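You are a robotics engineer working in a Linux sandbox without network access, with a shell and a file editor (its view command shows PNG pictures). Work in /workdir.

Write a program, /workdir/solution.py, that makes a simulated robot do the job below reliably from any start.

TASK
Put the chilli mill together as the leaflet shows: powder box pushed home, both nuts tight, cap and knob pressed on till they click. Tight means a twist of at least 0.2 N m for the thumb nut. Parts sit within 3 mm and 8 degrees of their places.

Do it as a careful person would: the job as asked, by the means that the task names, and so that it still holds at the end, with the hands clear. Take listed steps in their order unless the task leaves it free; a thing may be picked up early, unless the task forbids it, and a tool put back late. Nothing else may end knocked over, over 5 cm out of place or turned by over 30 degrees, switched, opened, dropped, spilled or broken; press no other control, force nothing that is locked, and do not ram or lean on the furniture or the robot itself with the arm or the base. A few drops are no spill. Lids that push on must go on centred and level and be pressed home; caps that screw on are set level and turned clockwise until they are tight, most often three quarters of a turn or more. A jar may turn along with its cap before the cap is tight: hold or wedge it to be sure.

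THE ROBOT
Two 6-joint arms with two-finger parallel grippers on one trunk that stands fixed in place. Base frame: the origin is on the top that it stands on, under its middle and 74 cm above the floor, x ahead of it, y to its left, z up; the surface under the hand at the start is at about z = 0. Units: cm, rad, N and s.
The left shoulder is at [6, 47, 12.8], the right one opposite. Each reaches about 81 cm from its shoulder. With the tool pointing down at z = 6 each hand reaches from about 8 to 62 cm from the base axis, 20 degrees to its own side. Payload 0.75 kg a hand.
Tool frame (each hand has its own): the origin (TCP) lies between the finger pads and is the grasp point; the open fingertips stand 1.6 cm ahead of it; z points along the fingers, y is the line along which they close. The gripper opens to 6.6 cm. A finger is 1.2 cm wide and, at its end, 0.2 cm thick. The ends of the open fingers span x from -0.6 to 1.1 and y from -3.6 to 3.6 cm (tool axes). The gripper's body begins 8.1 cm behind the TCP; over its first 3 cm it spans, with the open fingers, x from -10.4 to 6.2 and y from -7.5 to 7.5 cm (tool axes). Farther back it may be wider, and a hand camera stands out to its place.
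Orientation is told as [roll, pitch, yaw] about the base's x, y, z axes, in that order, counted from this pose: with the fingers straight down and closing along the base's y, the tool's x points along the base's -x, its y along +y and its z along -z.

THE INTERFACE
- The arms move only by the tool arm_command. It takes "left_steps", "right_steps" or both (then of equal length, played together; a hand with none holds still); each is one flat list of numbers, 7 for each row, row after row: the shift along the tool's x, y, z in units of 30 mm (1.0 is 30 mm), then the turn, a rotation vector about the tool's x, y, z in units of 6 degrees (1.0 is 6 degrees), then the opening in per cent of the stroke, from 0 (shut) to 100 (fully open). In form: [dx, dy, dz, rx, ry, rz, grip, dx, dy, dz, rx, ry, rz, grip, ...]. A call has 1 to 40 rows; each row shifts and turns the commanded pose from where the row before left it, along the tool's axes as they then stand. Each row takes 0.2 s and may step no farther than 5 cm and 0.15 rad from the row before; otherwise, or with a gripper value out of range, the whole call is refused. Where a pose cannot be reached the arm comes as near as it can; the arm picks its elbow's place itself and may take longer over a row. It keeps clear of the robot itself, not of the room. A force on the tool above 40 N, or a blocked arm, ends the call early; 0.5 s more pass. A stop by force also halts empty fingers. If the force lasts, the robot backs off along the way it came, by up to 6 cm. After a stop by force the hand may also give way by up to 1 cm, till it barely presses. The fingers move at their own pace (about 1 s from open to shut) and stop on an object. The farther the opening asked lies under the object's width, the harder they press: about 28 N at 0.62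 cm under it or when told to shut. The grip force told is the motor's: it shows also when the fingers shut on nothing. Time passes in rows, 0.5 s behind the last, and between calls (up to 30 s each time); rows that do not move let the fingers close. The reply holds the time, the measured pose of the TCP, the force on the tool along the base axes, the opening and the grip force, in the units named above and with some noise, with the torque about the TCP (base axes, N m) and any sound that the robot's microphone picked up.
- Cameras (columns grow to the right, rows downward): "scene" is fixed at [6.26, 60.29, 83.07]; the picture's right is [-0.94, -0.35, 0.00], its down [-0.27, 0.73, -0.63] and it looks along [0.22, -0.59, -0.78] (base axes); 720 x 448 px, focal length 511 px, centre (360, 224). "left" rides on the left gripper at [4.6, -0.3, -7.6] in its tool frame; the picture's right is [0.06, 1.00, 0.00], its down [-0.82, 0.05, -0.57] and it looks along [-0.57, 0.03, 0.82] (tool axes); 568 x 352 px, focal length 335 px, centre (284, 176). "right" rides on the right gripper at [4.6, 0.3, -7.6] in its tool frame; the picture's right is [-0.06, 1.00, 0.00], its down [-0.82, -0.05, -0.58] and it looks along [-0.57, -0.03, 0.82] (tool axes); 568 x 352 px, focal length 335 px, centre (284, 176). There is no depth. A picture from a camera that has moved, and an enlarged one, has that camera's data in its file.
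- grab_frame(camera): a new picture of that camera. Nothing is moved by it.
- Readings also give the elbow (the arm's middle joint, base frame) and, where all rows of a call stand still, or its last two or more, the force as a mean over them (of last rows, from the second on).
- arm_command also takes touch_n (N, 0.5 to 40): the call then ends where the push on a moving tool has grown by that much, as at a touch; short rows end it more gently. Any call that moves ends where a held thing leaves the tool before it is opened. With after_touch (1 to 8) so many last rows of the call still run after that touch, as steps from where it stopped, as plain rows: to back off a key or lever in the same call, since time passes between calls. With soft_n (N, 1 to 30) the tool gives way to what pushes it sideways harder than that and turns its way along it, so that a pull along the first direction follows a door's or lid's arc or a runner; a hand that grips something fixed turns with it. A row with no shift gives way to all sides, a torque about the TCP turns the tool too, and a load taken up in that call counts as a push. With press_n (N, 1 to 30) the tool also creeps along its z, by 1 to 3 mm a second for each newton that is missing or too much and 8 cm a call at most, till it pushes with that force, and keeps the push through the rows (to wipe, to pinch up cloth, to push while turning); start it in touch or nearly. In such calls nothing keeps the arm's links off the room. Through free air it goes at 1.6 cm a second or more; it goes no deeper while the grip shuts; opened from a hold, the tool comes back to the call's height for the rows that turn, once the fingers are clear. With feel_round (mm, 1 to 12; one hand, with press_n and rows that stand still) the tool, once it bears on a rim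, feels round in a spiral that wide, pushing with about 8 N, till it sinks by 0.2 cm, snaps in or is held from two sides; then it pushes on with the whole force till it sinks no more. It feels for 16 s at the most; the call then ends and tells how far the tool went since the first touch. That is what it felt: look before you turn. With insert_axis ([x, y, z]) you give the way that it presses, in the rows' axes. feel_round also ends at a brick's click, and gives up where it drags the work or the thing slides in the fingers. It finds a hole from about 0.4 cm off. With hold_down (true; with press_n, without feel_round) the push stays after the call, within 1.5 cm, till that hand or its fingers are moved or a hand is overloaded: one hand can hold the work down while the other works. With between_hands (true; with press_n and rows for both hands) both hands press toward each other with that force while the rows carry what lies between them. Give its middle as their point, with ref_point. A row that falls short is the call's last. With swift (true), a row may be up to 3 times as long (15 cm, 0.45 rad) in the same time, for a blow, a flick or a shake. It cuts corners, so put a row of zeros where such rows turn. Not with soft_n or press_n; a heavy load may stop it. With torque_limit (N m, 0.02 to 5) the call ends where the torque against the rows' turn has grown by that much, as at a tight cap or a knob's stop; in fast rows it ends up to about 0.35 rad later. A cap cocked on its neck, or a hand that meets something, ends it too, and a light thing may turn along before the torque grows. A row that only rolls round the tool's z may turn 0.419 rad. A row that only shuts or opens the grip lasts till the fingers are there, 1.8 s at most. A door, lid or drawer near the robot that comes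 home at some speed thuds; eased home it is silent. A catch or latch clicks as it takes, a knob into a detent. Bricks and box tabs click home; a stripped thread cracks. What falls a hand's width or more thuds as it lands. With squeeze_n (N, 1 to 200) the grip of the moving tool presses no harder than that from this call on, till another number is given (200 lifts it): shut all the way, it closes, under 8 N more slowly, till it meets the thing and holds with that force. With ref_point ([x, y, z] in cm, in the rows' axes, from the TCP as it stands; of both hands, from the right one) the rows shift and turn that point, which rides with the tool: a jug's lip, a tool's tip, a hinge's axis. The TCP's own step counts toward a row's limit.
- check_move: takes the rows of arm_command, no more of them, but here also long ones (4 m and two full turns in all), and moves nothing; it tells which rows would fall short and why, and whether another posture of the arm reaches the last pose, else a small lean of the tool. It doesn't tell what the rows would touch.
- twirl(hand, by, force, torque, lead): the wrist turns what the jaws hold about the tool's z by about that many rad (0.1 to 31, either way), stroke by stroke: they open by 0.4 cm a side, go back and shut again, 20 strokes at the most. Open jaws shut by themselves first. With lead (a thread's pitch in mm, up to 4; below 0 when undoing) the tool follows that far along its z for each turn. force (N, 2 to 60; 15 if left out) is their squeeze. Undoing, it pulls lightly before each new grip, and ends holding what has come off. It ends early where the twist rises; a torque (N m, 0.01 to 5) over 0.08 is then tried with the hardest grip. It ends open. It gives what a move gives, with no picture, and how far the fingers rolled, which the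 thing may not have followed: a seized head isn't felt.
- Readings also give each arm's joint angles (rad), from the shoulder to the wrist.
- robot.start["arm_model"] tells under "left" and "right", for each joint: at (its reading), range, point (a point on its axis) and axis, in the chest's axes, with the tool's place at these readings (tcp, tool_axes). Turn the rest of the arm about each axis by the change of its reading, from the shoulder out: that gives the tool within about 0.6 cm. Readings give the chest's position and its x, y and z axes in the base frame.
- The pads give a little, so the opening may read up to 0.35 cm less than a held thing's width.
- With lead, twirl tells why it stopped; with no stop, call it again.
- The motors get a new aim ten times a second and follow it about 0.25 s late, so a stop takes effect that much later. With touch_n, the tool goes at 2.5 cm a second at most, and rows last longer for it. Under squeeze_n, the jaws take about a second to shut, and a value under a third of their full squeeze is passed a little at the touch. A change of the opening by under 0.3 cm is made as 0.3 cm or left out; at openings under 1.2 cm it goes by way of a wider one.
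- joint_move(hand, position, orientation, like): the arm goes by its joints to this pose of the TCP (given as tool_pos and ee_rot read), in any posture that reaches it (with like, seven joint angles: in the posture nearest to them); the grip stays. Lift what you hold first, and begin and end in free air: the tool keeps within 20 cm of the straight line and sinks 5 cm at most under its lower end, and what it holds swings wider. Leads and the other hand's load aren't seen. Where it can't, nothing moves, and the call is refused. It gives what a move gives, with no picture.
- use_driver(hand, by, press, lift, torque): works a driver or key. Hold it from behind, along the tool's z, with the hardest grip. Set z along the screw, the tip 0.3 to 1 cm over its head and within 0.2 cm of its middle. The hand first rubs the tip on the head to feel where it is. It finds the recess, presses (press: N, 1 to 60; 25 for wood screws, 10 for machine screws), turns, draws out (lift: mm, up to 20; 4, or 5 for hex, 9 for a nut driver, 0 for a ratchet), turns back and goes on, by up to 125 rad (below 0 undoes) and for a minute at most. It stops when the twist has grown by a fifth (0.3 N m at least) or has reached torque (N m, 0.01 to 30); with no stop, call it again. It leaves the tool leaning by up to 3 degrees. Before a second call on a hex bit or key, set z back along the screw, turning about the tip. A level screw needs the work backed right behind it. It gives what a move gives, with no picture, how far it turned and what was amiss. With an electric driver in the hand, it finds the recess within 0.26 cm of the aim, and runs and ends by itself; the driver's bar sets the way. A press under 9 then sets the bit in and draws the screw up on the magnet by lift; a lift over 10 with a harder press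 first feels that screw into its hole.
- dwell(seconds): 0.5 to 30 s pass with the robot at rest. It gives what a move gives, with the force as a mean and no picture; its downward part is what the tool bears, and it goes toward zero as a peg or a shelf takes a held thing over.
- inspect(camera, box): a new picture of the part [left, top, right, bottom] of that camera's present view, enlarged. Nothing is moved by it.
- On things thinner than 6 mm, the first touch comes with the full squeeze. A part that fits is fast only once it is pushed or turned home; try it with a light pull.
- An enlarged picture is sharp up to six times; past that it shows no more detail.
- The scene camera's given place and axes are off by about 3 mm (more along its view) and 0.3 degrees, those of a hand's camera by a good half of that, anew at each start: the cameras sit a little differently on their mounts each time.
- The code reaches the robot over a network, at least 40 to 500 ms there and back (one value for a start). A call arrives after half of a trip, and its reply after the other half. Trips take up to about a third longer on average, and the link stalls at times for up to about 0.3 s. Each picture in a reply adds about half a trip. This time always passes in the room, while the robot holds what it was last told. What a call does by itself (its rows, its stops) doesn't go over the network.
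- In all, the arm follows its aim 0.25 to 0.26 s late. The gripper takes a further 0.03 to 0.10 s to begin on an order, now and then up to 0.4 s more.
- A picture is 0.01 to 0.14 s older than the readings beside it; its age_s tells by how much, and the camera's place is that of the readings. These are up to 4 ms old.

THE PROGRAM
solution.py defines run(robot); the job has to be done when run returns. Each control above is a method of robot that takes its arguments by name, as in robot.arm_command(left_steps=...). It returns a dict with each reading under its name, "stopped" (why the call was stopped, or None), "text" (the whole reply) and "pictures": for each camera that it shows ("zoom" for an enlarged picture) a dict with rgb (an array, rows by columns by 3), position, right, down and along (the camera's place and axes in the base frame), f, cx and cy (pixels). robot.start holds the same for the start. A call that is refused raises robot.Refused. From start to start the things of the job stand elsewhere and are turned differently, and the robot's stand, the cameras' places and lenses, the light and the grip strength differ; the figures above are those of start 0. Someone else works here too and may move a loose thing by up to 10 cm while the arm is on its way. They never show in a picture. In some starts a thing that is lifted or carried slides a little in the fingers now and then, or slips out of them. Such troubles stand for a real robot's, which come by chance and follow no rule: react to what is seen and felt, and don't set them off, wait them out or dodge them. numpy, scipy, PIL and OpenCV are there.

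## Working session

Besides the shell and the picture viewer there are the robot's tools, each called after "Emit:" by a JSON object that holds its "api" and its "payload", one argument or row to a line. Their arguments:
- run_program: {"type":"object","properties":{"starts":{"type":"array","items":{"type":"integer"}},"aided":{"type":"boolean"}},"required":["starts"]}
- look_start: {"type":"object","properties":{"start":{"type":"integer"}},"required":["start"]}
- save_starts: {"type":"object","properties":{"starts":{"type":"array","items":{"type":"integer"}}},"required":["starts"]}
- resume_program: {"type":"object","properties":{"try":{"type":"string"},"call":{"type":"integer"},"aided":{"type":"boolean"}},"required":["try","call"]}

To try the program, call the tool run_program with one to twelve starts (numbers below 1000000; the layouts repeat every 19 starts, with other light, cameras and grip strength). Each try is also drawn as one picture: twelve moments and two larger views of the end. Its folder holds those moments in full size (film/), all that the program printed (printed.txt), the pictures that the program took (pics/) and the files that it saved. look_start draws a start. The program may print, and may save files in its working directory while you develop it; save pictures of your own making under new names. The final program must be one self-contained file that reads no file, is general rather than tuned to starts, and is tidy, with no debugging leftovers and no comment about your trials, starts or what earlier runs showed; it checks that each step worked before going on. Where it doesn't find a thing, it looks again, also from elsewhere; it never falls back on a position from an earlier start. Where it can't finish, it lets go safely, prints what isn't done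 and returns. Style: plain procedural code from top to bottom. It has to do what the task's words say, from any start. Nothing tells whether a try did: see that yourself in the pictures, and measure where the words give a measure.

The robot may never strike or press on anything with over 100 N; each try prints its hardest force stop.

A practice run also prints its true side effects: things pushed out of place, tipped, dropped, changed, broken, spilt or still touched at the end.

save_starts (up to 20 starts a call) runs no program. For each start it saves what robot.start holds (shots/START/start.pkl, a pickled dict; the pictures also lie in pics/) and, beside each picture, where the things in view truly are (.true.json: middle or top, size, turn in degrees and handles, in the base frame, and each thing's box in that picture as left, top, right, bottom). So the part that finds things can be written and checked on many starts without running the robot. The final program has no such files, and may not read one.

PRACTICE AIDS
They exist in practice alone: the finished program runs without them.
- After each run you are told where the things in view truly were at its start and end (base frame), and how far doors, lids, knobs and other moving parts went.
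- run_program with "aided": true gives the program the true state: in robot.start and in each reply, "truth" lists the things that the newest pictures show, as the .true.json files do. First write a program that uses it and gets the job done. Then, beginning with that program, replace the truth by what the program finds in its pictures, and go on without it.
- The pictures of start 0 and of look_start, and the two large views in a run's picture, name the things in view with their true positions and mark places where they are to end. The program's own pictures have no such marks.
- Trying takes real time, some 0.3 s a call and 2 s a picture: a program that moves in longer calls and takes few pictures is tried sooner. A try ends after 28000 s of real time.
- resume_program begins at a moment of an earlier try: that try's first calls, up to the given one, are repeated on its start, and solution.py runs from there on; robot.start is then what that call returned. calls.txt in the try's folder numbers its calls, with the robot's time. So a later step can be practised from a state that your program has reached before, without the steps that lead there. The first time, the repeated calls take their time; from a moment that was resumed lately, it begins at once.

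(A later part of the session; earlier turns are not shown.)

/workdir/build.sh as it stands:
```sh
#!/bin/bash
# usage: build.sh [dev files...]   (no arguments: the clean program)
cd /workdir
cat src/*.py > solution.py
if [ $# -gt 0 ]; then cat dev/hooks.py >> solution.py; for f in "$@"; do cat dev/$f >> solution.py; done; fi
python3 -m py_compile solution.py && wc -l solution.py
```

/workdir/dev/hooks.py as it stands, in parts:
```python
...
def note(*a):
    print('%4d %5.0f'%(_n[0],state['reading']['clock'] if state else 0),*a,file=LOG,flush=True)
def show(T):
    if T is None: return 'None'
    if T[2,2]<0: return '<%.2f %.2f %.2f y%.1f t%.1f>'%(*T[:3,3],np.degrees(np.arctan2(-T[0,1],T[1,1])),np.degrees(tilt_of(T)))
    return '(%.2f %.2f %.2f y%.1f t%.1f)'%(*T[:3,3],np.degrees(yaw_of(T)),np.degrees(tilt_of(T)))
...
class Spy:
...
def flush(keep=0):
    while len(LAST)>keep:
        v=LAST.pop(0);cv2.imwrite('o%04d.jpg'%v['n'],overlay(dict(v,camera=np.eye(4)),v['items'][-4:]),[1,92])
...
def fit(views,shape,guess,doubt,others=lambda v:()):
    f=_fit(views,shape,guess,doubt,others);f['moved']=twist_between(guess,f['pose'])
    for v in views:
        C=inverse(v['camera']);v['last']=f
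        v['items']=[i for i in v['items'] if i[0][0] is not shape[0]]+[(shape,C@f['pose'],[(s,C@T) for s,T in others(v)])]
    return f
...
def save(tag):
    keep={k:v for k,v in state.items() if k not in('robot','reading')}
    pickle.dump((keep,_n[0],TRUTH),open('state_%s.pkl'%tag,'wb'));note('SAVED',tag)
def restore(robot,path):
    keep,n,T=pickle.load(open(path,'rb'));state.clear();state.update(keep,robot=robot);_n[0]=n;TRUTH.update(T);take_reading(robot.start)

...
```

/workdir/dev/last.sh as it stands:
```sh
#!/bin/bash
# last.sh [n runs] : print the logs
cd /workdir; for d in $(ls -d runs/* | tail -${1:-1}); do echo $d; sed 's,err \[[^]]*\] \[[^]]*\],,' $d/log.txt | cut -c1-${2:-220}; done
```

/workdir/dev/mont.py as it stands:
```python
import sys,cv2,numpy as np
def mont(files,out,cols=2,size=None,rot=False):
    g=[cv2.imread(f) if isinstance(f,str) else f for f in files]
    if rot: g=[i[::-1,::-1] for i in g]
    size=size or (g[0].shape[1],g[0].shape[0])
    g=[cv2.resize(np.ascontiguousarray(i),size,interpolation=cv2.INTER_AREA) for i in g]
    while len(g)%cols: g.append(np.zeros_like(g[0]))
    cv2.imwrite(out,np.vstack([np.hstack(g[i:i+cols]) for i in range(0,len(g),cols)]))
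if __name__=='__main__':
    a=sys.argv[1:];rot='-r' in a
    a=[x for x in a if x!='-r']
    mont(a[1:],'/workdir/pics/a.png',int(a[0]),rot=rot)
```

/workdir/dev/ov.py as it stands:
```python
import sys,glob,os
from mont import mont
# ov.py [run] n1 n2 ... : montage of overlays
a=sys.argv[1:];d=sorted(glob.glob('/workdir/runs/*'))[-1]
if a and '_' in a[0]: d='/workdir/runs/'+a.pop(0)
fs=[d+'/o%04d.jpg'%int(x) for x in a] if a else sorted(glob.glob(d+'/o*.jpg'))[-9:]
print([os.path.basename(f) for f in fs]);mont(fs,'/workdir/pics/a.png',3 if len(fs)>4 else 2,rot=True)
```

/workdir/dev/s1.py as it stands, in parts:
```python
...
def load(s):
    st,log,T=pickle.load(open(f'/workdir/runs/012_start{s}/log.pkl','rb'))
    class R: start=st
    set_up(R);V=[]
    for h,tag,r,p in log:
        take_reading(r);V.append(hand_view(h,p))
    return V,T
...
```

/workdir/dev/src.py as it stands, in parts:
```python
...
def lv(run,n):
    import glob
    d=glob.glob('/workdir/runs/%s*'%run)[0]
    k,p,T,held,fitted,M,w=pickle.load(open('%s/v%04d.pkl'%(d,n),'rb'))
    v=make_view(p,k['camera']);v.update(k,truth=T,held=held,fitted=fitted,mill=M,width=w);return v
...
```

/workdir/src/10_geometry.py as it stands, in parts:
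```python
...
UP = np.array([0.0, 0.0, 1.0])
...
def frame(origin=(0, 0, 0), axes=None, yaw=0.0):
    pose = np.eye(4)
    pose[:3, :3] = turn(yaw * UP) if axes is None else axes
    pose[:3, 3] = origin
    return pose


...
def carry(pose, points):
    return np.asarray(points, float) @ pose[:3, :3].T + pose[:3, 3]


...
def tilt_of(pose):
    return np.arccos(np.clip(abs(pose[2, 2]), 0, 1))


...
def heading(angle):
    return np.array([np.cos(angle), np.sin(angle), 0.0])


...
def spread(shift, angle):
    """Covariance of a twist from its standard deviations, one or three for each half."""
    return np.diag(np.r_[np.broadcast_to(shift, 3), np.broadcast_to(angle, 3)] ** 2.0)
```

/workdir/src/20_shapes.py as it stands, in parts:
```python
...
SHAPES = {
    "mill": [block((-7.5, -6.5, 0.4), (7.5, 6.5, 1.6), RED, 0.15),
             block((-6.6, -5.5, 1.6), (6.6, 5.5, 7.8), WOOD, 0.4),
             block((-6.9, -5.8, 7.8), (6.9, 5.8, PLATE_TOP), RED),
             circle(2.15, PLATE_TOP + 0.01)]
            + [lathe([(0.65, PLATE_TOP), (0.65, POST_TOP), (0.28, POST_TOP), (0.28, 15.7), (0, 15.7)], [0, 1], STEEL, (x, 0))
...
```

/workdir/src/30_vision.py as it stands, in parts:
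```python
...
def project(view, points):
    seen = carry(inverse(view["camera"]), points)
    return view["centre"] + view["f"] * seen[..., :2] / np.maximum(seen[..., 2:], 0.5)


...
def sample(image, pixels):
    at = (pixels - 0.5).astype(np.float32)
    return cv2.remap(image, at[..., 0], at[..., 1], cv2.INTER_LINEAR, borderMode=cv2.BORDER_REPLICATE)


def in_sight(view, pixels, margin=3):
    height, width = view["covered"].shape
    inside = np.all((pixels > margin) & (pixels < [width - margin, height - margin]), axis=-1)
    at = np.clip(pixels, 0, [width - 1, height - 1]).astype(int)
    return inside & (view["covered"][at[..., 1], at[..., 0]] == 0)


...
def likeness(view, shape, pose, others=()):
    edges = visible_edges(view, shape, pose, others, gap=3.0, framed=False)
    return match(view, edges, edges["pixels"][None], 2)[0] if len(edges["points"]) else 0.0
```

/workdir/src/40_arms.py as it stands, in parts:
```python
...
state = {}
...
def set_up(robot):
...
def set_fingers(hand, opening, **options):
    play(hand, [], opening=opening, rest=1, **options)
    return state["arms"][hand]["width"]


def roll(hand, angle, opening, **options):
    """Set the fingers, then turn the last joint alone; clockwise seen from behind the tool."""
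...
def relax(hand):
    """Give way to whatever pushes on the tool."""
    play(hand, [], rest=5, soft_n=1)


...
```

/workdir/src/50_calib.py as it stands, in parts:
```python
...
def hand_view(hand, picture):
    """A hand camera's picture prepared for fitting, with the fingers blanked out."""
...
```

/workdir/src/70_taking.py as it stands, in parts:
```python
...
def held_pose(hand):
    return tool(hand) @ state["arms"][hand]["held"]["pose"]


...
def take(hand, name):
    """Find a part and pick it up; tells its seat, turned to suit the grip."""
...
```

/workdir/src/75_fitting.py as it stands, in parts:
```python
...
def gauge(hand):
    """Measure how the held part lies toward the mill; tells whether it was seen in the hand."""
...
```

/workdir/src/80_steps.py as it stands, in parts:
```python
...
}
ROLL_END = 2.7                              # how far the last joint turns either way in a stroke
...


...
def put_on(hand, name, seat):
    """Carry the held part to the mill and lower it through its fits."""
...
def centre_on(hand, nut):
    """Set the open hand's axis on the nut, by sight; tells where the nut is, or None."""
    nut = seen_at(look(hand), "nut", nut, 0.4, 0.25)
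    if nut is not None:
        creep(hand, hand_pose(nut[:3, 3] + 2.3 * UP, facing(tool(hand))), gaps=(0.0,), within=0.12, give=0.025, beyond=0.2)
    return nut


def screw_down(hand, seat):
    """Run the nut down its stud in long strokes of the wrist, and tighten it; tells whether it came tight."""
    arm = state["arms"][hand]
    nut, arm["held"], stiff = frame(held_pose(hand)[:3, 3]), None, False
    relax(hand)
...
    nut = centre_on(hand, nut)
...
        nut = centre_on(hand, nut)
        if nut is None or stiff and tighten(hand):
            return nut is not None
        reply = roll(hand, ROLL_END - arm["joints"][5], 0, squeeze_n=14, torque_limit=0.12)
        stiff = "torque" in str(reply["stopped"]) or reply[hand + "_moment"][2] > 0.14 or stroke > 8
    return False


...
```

Emit:
{"api": "resume_program", "payload": {
  "try": "044_start19",
  "call": 356,
  "aided": true
}}

```text
start 19: the program ran to its end; ended at 500 s after 3 calls; force stops 0; side effects: none; picture: runs/045_start19/film.png
truly, at the start (base frame, cm): chilli mill middle [30.4, 2.6, 7.9], turned 81.0 degrees; powder box middle [30.0, 23.4, 2.4], turned -91.0 degrees; burr spindle middle [44.1, 20.7, 7.5], turned -91.0 degrees; ring burr middle [29.3, 35.4, 1.5], turned -91.0 degrees; brass hopper middle [41.7, 33.8, 2.8], turned -91.0 degrees; red bridge bar middle [45.1, -20.5, 1.6], turned -89.0 degrees; white spacer middle [29.3, -28.8, 1.4], turned -89.0 degrees; black crank middle [39.5, -37.9, 2.1], turned 162.0 degrees; thumb nut middle [29.0, -15.8, 1.1], turned -89.0 degrees; thumb nut middle [29.1, -22.3, 1.1], turned -89.0 degrees; domed cap middle [29.4, -34.8, 1.4], turned -89.0 degrees; wooden crank knob middle [38.9, -33.6, 2.2], turned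 -89.0 degrees; burr tray middle [36.2, 30.8, 1.2], turned -91.0 degrees; crank tray middle [36.7, -25.6, 0.7], turned -89.0 degrees; leaflet middle [62.7, 1.4, 13.3], turned -90.0 degrees
truly, at the end (base frame, cm): chilli mill middle [19.5, -1.5, 7.9], turned 171.0 degrees; powder box middle [19.8, 0.6, 3.5], turned 171.0 degrees; burr spindle middle [19.5, -1.5, 12.8], turned -100.0 degrees; ring burr middle [19.5, -1.5, 8.8], turned 100.0 degrees; brass hopper middle [19.5, -1.5, 10.9], turned 127.0 degrees; red bridge bar middle [19.4, -1.5, 14.2], turned 171.0 degrees; white spacer middle [29.3, -28.8, 1.4], turned -89.0 degrees; black crank middle [39.5, -37.9, 2.1], turned 162.0 degrees; thumb nut middle [29.0, -15.8, 1.1], turned -89.0 degrees; thumb nut middle [25.0, -2.4, 15.2], turned -150.0 degrees; domed cap middle [29.4, -34.8, 1.4], turned -89.0 degrees; wooden crank knob middle [38.9, -33.6, 2.2], turned -89.0 degrees; burr tray middle [36.2, 30.8, 1.2], turned -91.0 degrees; crank tray middle [36.7, -25.6, 0.7], turned -89.0 degrees
```

View /workdir/pics/a.png

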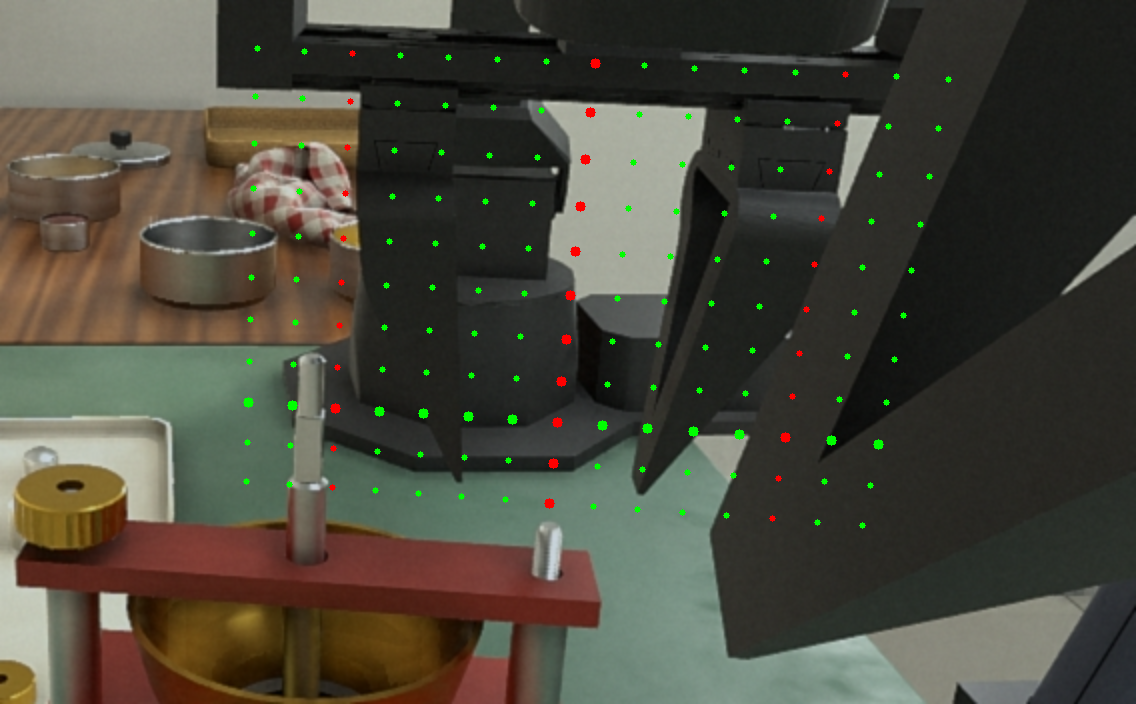

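```bash
cd /workdir; dev/last.sh 1 190
```

```text
runs/045_start19
 359   499 <5.58 0.10 18.34 y-90.1 t0.4> 3.92 (704, 1136, 3)
```

```bash
cd /workdir; grep -h "screw True" runs/044_start*/log.txt | sed 's/.*S z/z/' ; python3 - <<'EOF'
def sub(f,a,b,n=1):
    s=open(f).read();assert a in s,(f,a);open(f,'w').write(s.replace(a,b,n))
sub('src/80_steps.py','''    nut, arm["held"], stiff = frame(held_pose(hand)[:3, 3]), None, False
    for stroke in range(14):
        roll(hand, (0 if stiff else -ROLL_END) - arm["joints"][5], 3.9)
        nut = centre_on(hand, nut)
''','''    nut, arm["held"], stiff = frame(held_pose(hand)[:3, 3]), None, False
    relax(hand)
    set_fingers(hand, NUT_GAP)
    nut = centre_on(hand, nut)
    for stroke in range(14 if nut is not None else 0):
        roll(hand, (0 if stiff else -ROLL_END) - arm["joints"][5], NUT_GAP)
        nut = centre_on(hand, nut)
''')
sub('src/80_steps.py','''ROLL_END = 2.7                              # how far the last joint turns either way in a stroke
''','''ROLL_END = 2.7                              # how far the last joint turns either way in a stroke
NUT_GAP = 3.6                               # at this opening the rolling fingers clear both the nut and the spindle
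''')
EOF
cat > dev/t1.py <<'EOF'
def run(robot):
    robot=Spy(robot);restore(robot,'/workdir/runs/044_start29/state_spacer.pkl')
    try:
        h='right';name='crank';A=state['arms'][h]
        seat=take(h,name);note('seat',show(seat),'spindle',show(state['fitted']['spindle']));state['seat']=seat;save('a')
        put_on(h,name,seat);gauge(h);save('b')
    except Exception: note(traceback.format_exc())
    flush()
EOF
./build.sh t1.py
```

```text
z17.0 0.04:0.27 0.04:0.29 0.04:0.31 0.04:0.32 0.04:0.21 0.04:0.19 0.04:0.15 0.04:0.08 0.04:0.17 0.04:0.25
z17.0 0.04:0.04 0.04:0.12 0.04:0.17 0.04:0.24 0.04:0.26 0.04:0.29 0.04:0.34 0.04:0.33 0.04:0.38
z16.9 0.04:0.21 0.04:0.16 0.04:0.13 0.04:0.08 0.04:0.18 0.04:0.25 0.04:0.31 0.04:0.36
z16.9 0.04:0.25 0.04:0.33 0.04:0.23 0.04:0.25 0.04:0.22 0.04:0.16 0.04:0.19 0.04:0.09 0.04:0.13 0.04:0.08
z17.0 0.04:0.01 0.04:0.06 0.04:0.12 0.04:0.12 0.04:0.12 0.04:0.14 0.04:0.18 0.04:0.18 0.04:0.12 0.04:0.08 2.34:0.16 z16.7 0.04:0.14 0.04:0.26 0.04:0.32 0.04:0.33 0.04:0.23 0.04:0.27 0.04:0.27 0.04:0.17 0.04:0.26 0.04:0.15
1753 solution.py
```

Emit:
{"api": "resume_program", "payload": {
  "try": "044_start29",
  "call": 509,
  "aided": true
}}

```text
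start 29: the program ran to its end; ended at 796 s after 92 calls; force stops 2, the hardest at 41 N; side effects: none; picture: runs/046_start29/film.png
truly, at the start (base frame, cm): chilli mill middle [31.2, 9.6, 7.9], turned -27.0 degrees; powder box middle [24.2, 30.3, 2.4], turned -93.0 degrees; burr spindle middle [38.2, 26.9, 7.5], turned -93.0 degrees; ring burr middle [24.1, 42.3, 1.5], turned -93.0 degrees; brass hopper middle [36.5, 40.0, 2.8], turned -93.0 degrees; red bridge bar middle [40.0, -16.0, 1.6], turned -90.0 degrees; white spacer middle [24.0, -24.0, 1.4], turned -90.0 degrees; black crank middle [40.4, -34.4, 1.8], turned 171.0 degrees; thumb nut middle [24.0, -11.0, 1.1], turned -90.0 degrees; thumb nut middle [24.0, -17.5, 1.1], turned -90.0 degrees; domed cap middle [24.0, -30.0, 1.4], turned -90.0 degrees; wooden crank knob middle [33.5, -29.0, 2.2], turned -90.0 degrees; crank tray middle [31.5, -21.0, 0.7], turned -90.0 degrees; leaflet middle [58.6, 8.0, 13.3], turned -91.0 degrees; burr tray middle [30.8, 37.4, 1.2], turned -93.0 degrees
truly, at the end (base frame, cm): chilli mill middle [17.8, 1.4, 7.9], turned 177.0 degrees; powder box middle [17.9, 3.5, 3.5], turned 177.0 degrees; burr spindle middle [17.8, 1.4, 12.8], turned -93.0 degrees; ring burr middle [17.9, 1.4, 8.8], turned 101.0 degrees; brass hopper middle [17.9, 1.5, 10.9], turned 125.0 degrees; red bridge bar middle [17.9, 1.4, 14.1], turned 177.0 degrees; white spacer middle [17.8, 1.4, 15.5], turned -139.0 degrees; black crank middle [40.8, -35.0, 1.8], turned -179.0 degrees; thumb nut middle [12.2, 1.7, 15.2], turned -56.0 degrees; thumb nut middle [23.4, 1.2, 15.2], turned -117.0 degrees; domed cap middle [24.3, -29.9, 1.4], turned -90.0 degrees; wooden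 crank knob middle [41.0, -31.4, 2.2], turned -58.0 degrees; crank tray middle [31.7, -20.9, 0.7], turned -89.0 degrees; burr tray middle [30.8, 37.4, 1.2], turned -93.0 degrees; top lunch tin middle [15.5, -63.5, 2.3], turned -90.0 degrees
```

```bash
cd /workdir; dev/last.sh 1 200; cd dev; python3 ov.py
```

```text
runs/046_start29
 511   664   grip crank (43.47 -35.11 0.89 y169.6 t2.8) ([40.4, -34.4, 1.8], 171.0, 0, [0.4, 3.1], '@511') <43.68 -35.06 2.58 y-10.4 t2.8> <-0.20 0.00 18.30 y180.0 t0.0> crowd 4.9
 513   668     seen crank (43.62 -35.06 0.68 y170.2 t2.6) 1.46 
 515   669     seen crank (43.73 -35.01 0.43 y170.9 t1.7) 1.55 
 525   684   grasp crank False 3.56
 527   688   grip crank (43.58 -35.20 0.86 y177.7 t4.0) ([40.4, -34.9, 1.8], 178.0, 0, [0.4, 3.1], '@527') <43.79 -35.09 2.55 y-2.3 t4.0> <-0.20 0.00 18.30 y180.0 t0.0> crowd 2.4
 529   692     seen crank (43.68 -35.18 0.65 y176.5 t3.6) 1.65 
 531   693     seen crank (43.69 -35.14 0.49 y177.4 t2.8) 1.69 
 545   711   grasp crank False 3.61
 547   715   grip crank (36.55 -35.20 0.84 y-3.4 t16.9) ([40.5, -35.1, 1.8], -180.0, 0, [0.4, 3.1], '@547') <37.06 -34.84 2.43 y-2.2 t16.9> <-0.20 0.00 18.30 y180.0 t0.0> crowd 3.1
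 549   719     seen crank (36.99 -35.15 0.57 y-2.7 t10.7) 1.66 
 551   721     seen crank (37.03 -35.28 0.32 y-1.0 t13.0) 1.61 
 560   728    ! arm_command {} ['stopped in row 1 (right hand): force passed its limit at 40 N (the readings are from after the stop); cp is now the measured one']
 565   739   grasp crank False 3.64
 567   742   grip crank (36.91 -35.14 0.89 y-4.8 t20.1) ([40.6, -35.0, 1.8], -180.0, 0, [0.4, 3.1], '@567') <37.53 -34.77 2.44 y-3.0 t20.1> <-0.20 0.00 18.30 y180.0 t0.0> crowd 4.1
 569   747     seen crank (37.10 -35.08 0.83 y-3.5 t14.3) 1.58 
 571   749     seen crank (36.99 -35.11 0.75 y-2.7 t17.5) 1.65 
 580   756    ! arm_command {} ['stopped in row 1 (right hand): force passed its limit at 41 N (the readings are from after the stop); cp is now the measured one']
 585   767   grasp crank False 3.61
 587   770   grip crank (37.10 -35.13 0.84 y-5.2 t20.6) ([40.7, -35.0, 1.8], -180.0, 0, [0.4, 3.1], '@587') <37.37 -34.73 2.49 y176.7 t20.6> <-0.20 0.00 18.30 y180.0 t0.0> crowd 5.4
 589   778     seen crank (37.72 -35.03 0.79 y-0.6 t10.8) 1.16 
 591   780     seen crank (37.76 -35.02 0.53 y0.4 t11.3) 1.26 
 601   796   grasp crank False 3.58
 601   796 Traceback (most recent call last):
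  File "solution.py", line 1750, in run
    seat=take(h,name);note('seat',show(seat),'spindle',show(state['fitted']['spindle']));state['seat']=seat;save('a')
  File "solution.py", line 1381, in take
    raise Trouble("the %s could not be picked up" % name)
<run_path>.Trouble: the crank could not be picked up

['o0547.jpg', 'o0549.jpg', 'o0551.jpg', 'o0567.jpg', 'o0569.jpg', 'o0571.jpg', 'o0587.jpg', 'o0589.jpg', 'o0591.jpg']
```

View /workdir/pics/a.png

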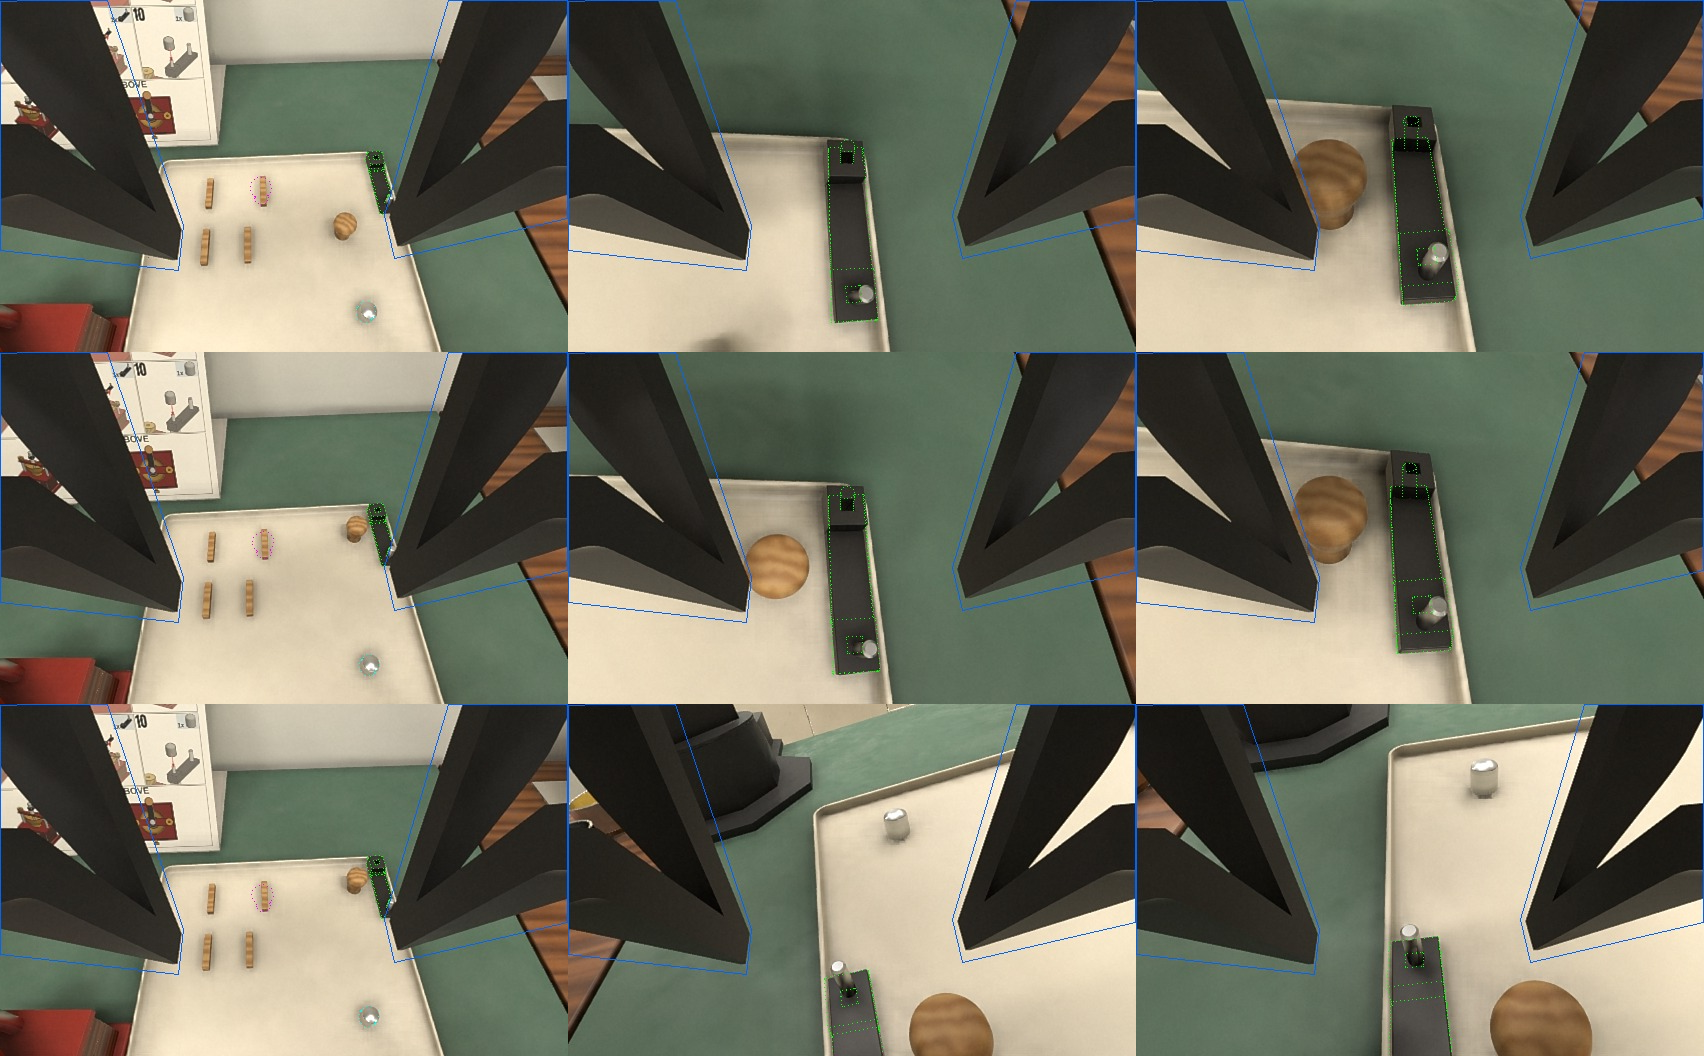

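```bash
cd /workdir; ls shots/0 shots/0/pics; ls -la --time-style=full-iso runs/046_start29/{solution.py,log.txt,state*,o0511.jpg} 2>/dev/null | cut -c30-; python3 - <<'EOF'
import json,glob,cv2,numpy as np
ims=[]
for s in range(19):
    best=None
    for cam in ('right','scene'):
        f=glob.glob('shots/%d/pics/*_%s.png'%(s,cam))[0];T=json.load(open(f[:-4]+'.true.json'))
        T=T if isinstance(T,list) else T.get('things',T)
        for t in T:
            if t['name']=='black crank' and best is None:
                best=(f,t,cam);tr=[x for x in T if x['name']=='crank tray']
    f,t,cam=best;im=cv2.imread(f);b=t['box'];c=np.array([(b[0]+b[2])/2,(b[1]+b[3])/2]);r=max(b[2]-b[0],b[3]-b[1])*.75+12
    M=np.array([[150/r,0,150-c[0]*150/r],[0,150/r,150-c[1]*150/r]]);o=cv2.warpAffine(im,M,(300,300),flags=cv2.INTER_CUBIC)
    if cam=='right': o=np.ascontiguousarray(o[::-1,::-1])
    cv2.putText(o,'%d %s'%(s,cam),(5,20),0,.6,(0,255,255),2);ims.append(o)
    print(s,cam,t['centre'],t['yaw'],t['tilt'],t['foot_top_z'],'tray',tr and (tr[0]['centre'][:2],tr[0]['yaw']))
ims.append(ims[0]*0)
cv2.imwrite('pics/a.png',np.vstack([np.hstack(ims[i:i+5]) for i in range(0,20,5)]))
EOF
```

```text
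shots/0:
pics
start.pkl

shots/0/pics:
000_left.json
000_left.png
000_left.true.json
000_right.json
000_right.png
000_right.true.json
000_scene.json
000_scene.png
000_scene.true.json
7 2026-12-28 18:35:56.092925057 +0000 runs/046_start29/log.txt
2 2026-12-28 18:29:26.984300848 +0000 runs/046_start29/o0511.jpg
8 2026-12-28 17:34:35.381553222 +0000 runs/046_start29/solution.py
0 right [39.5, -37.9, 2.1] 162.0 32 [0.4, 3.8] tray ([36.7, -25.7], -89.0)
1 right [32.7, -20.9, 2.6] -89.0 0 [1.2, 3.9] tray ([31.8, -27.0], -89.0)
2 right [51.7, -30.4, 2.4] -52.0 19 [0.0, 4.9] tray ([36.6, -33.1], -89.0)
3 right [32.9, -25.5, 2.1] 30.0 26 [0.4, 3.7] tray ([31.5, -26.0], -90.0)
4 right [46.7, -37.6, 2.3] -165.0 7 [0.4, 4.2] tray ([36.7, -29.4], -92.0)
5 right [40.8, -36.9, 2.3] -86.0 7 [0.4, 4.1] tray ([31.5, -26.0], -90.0)
6 right [36.4, -17.1, 2.5] 142.0 12 [0.4, 4.5] tray ([36.9, -19.7], -89.0)
7 right [48.3, -46.5, 2.5] 1.0 9 [0.4, 4.5] tray ([36.5, -36.0], -90.0)
8 right [34.2, -41.9, 2.6] -121.0 17 [0.0, 5.1] tray ([32.0, -25.5], -90.0)
9 right [40.8, -36.9, 1.8] 97.0 0 [0.4, 3.1] tray ([31.3, -27.9], -92.0)
10 right [40.4, -34.4, 1.8] 171.0 0 [0.4, 3.1] tray ([31.5, -21.0], -90.0)
11 right [42.6, -44.0, 1.8] -71.0 0 [0.4, 3.1] tray ([31.5, -36.0], -90.0)
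12 right [37.7, -21.6, 2.6] -92.0 0 [1.2, 3.9] tray ([36.5, -27.6], -92.0)
13 right [31.2, -18.4, 2.4] 72.0 8 [0.4, 4.3] tray ([31.4, -20.1], -87.0)
14 right [35.0, -43.3, 2.4] -110.0 13 [0.0, 4.7] tray ([31.5, -26.0], -90.0)
15 right [30.9, -44.8, 1.8] 1.0 0 [0.4, 3.1] tray ([36.5, -31.0], -90.0)
16 right [36.0, -26.8, 2.6] -52.0 0 [1.2, 3.9] tray ([36.2, -29.6], -89.0)
17 right [46.5, -47.8, 2.4] -54.0 9 [0.4, 4.4] tray ([36.5, -35.5], -88.0)
18 right [40.0, -43.2, 2.8] -136.0 0 [1.4, 4.1] tray ([31.6, -27.6], -89.0)
```

View /workdir/pics/a.png

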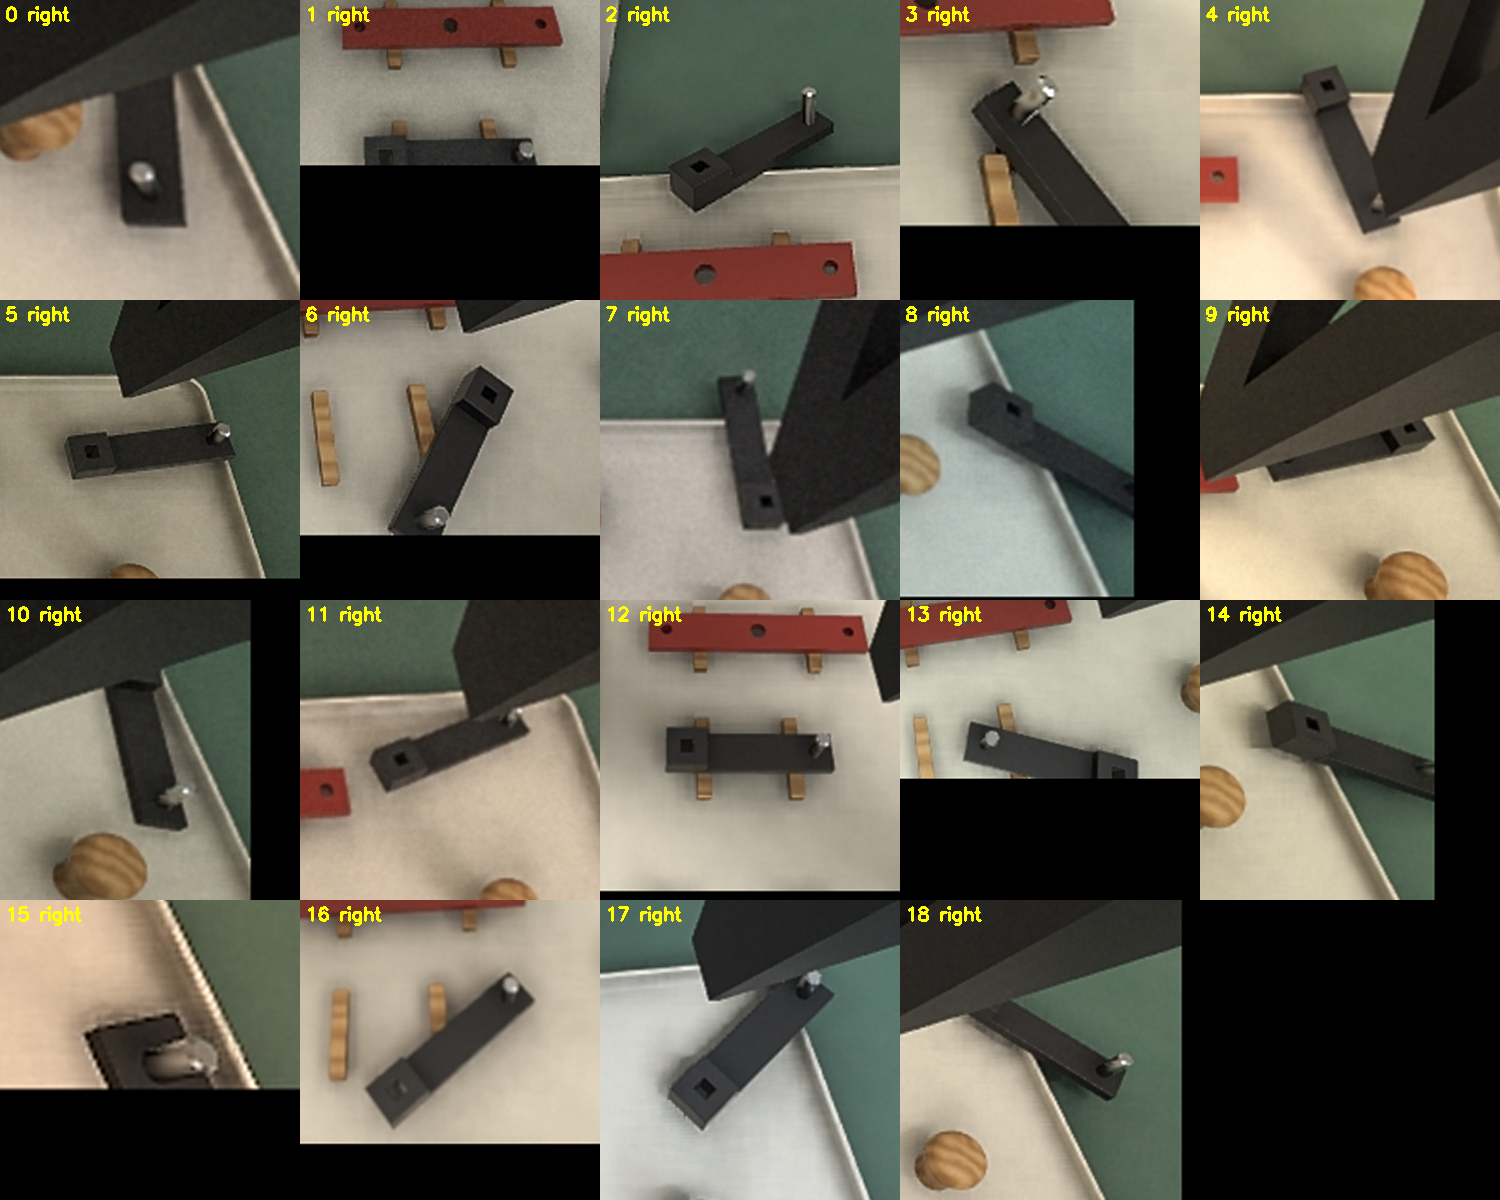

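```bash
cd /workdir; for d in runs/044* runs/045* runs/046*; do echo $d $(date -r $d/solution.py +%T) first $(date -r $(ls $d/v0*.pkl | head -1) +%T) last $(date -r $d/log.txt +%T) film $(date -r $d/film.png +%T); done; uptime; df -h /workdir | tail -1; du -sh runs
```

```text
runs/044_start19 15:50:55 first 15:50:58 last 16:20:05 film 00:00:00
runs/044_start26 15:50:55 first 15:50:58 last 16:31:14 film 00:00:00
runs/044_start29 15:50:55 first 15:50:58 last 16:29:20 film 00:00:00
runs/045_start19 16:36:33 first 17:04:53 last 17:04:56 film 00:00:00
runs/046_start29 17:34:35 first 18:27:20 last 18:35:56 film 00:00:00
 18:54:43 up  9:22,  0 users,  load average: 0.07, 0.02, 0.00
/dev/vda        252G  2.8G   79G   4% /
1.3G	runs
```

```bash
cd /workdir/dev; cat > a6.py <<'EOF'
from src import *
import json,time
FLIP=frame((6.9,0,0),yaw=np.pi)
def light(view,pose,x,z,half=.6):
    g=np.stack(np.meshgrid(np.linspace(-half,half,9)+x,np.linspace(-half,half,9),[z]),-1).reshape(-1,3)
    px=project(view,carry(pose,g));px=px[in_sight(view,px)]
    return sample(view['tones'],px[None])[0,:,0] if len(px)>30 else np.array([np.nan])
def truthpose(t): 
    y=np.radians(t['yaw']);return frame(np.array(t['centre'])-3.45*heading(y)-1.35*UP,yaw=y)
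V=[]
for n in (511,513,515,527,529,547,549,551,567,587): v=lv('046',n);V.append((n,v,v['truth']['black crank']))
for s in (2,5,7,11,12,16,17,6,3,14):
    st=pickle.load(open('../shots/%d/start.pkl'%s,'rb'));set_up(type('R',(),{'start':st}));v=hand_view('right',st['pictures']['right'])
    T=json.load(open('../shots/%d/pics/000_right.true.json'%s));T=T if isinstance(T,list) else T['things'];V.append((s,v,[t for t in T if t['name']=='black crank'][0]))
for n,v,t in V:
    out=[]
    for G in (truthpose(t),truthpose(t)@FLIP):
        f=fit([v],SHAPES['crank'],G,spread(.8,(.2,.2,.1)));P=f['pose']
        arm=np.median(light(v,P,3.5,.68));
        out.append('t%4.1f r%.2f hub %.2f'%(np.degrees(tilt_of(P)),likeness(v,SHAPES['crank'],P)+f['share'],np.percentile(light(v,P,0,1.55),85)-arm))
    print(n,t['tilt'],' | '.join(out))
EOF
python3 a6.py
```

```text
511 0 t 3.3 r2.14 hub 0.09 | t16.2 r1.81 hub 0.97
513 0 t 2.7 r1.53 hub nan | t 2.6 r1.20 hub nan
515 0 t 2.0 r1.61 hub nan | t 2.6 r1.31 hub nan
527 0 t 3.7 r1.68 hub 0.09 | t15.4 r1.57 hub 0.67
529 0 t 3.4 r1.65 hub nan | t 3.8 r1.40 hub nan
547 0 t 1.6 r1.69 hub 0.09 | t16.7 r1.77 hub 0.59
549 0 t 1.4 r2.20 hub -0.03 | t11.7 r1.52 hub 0.75
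551 0 t 0.8 r1.89 hub 0.09 | t16.1 r1.70 hub 0.75
567 0 t 4.5 r1.65 hub 0.11 | t20.0 r1.76 hub 0.23
587 0 t 3.2 r1.61 hub 0.11 | t20.1 r1.79 hub 0.24
2 19 t21.5 r1.84 hub 0.05 | t 9.6 r0.98 hub 0.49
5 7 t 3.9 r1.90 hub 0.08 | t14.9 r1.83 hub 0.23
7 9 t 2.5 r1.20 hub nan | t16.6 r1.27 hub 0.50
11 0 t 6.2 r1.59 hub 0.08 | t11.6 r1.14 hub nan
12 0 t 2.2 r1.87 hub 0.04 | t22.9 r1.82 hub 0.54
16 0 t 4.2 r2.36 hub 0.09 | t10.5 r2.10 hub 0.76
17 9 t 7.6 r2.12 hub 0.08 | t 3.2 r1.94 hub nan
6 12 t 4.0 r1.87 hub 0.07 | t 4.8 r1.55 hub 0.65
3 26 t24.7 r1.36 hub nan | t20.5 r1.15 hub 0.07
14 13 t12.3 r1.58 hub 0.09 | t10.4 r0.95 hub nan
```

```bash
cd /workdir/dev; python3 ov.py 046_start29 511 513 515 531
```

```text
['o0511.jpg', 'o0513.jpg', 'o0515.jpg', 'o0531.jpg']
```

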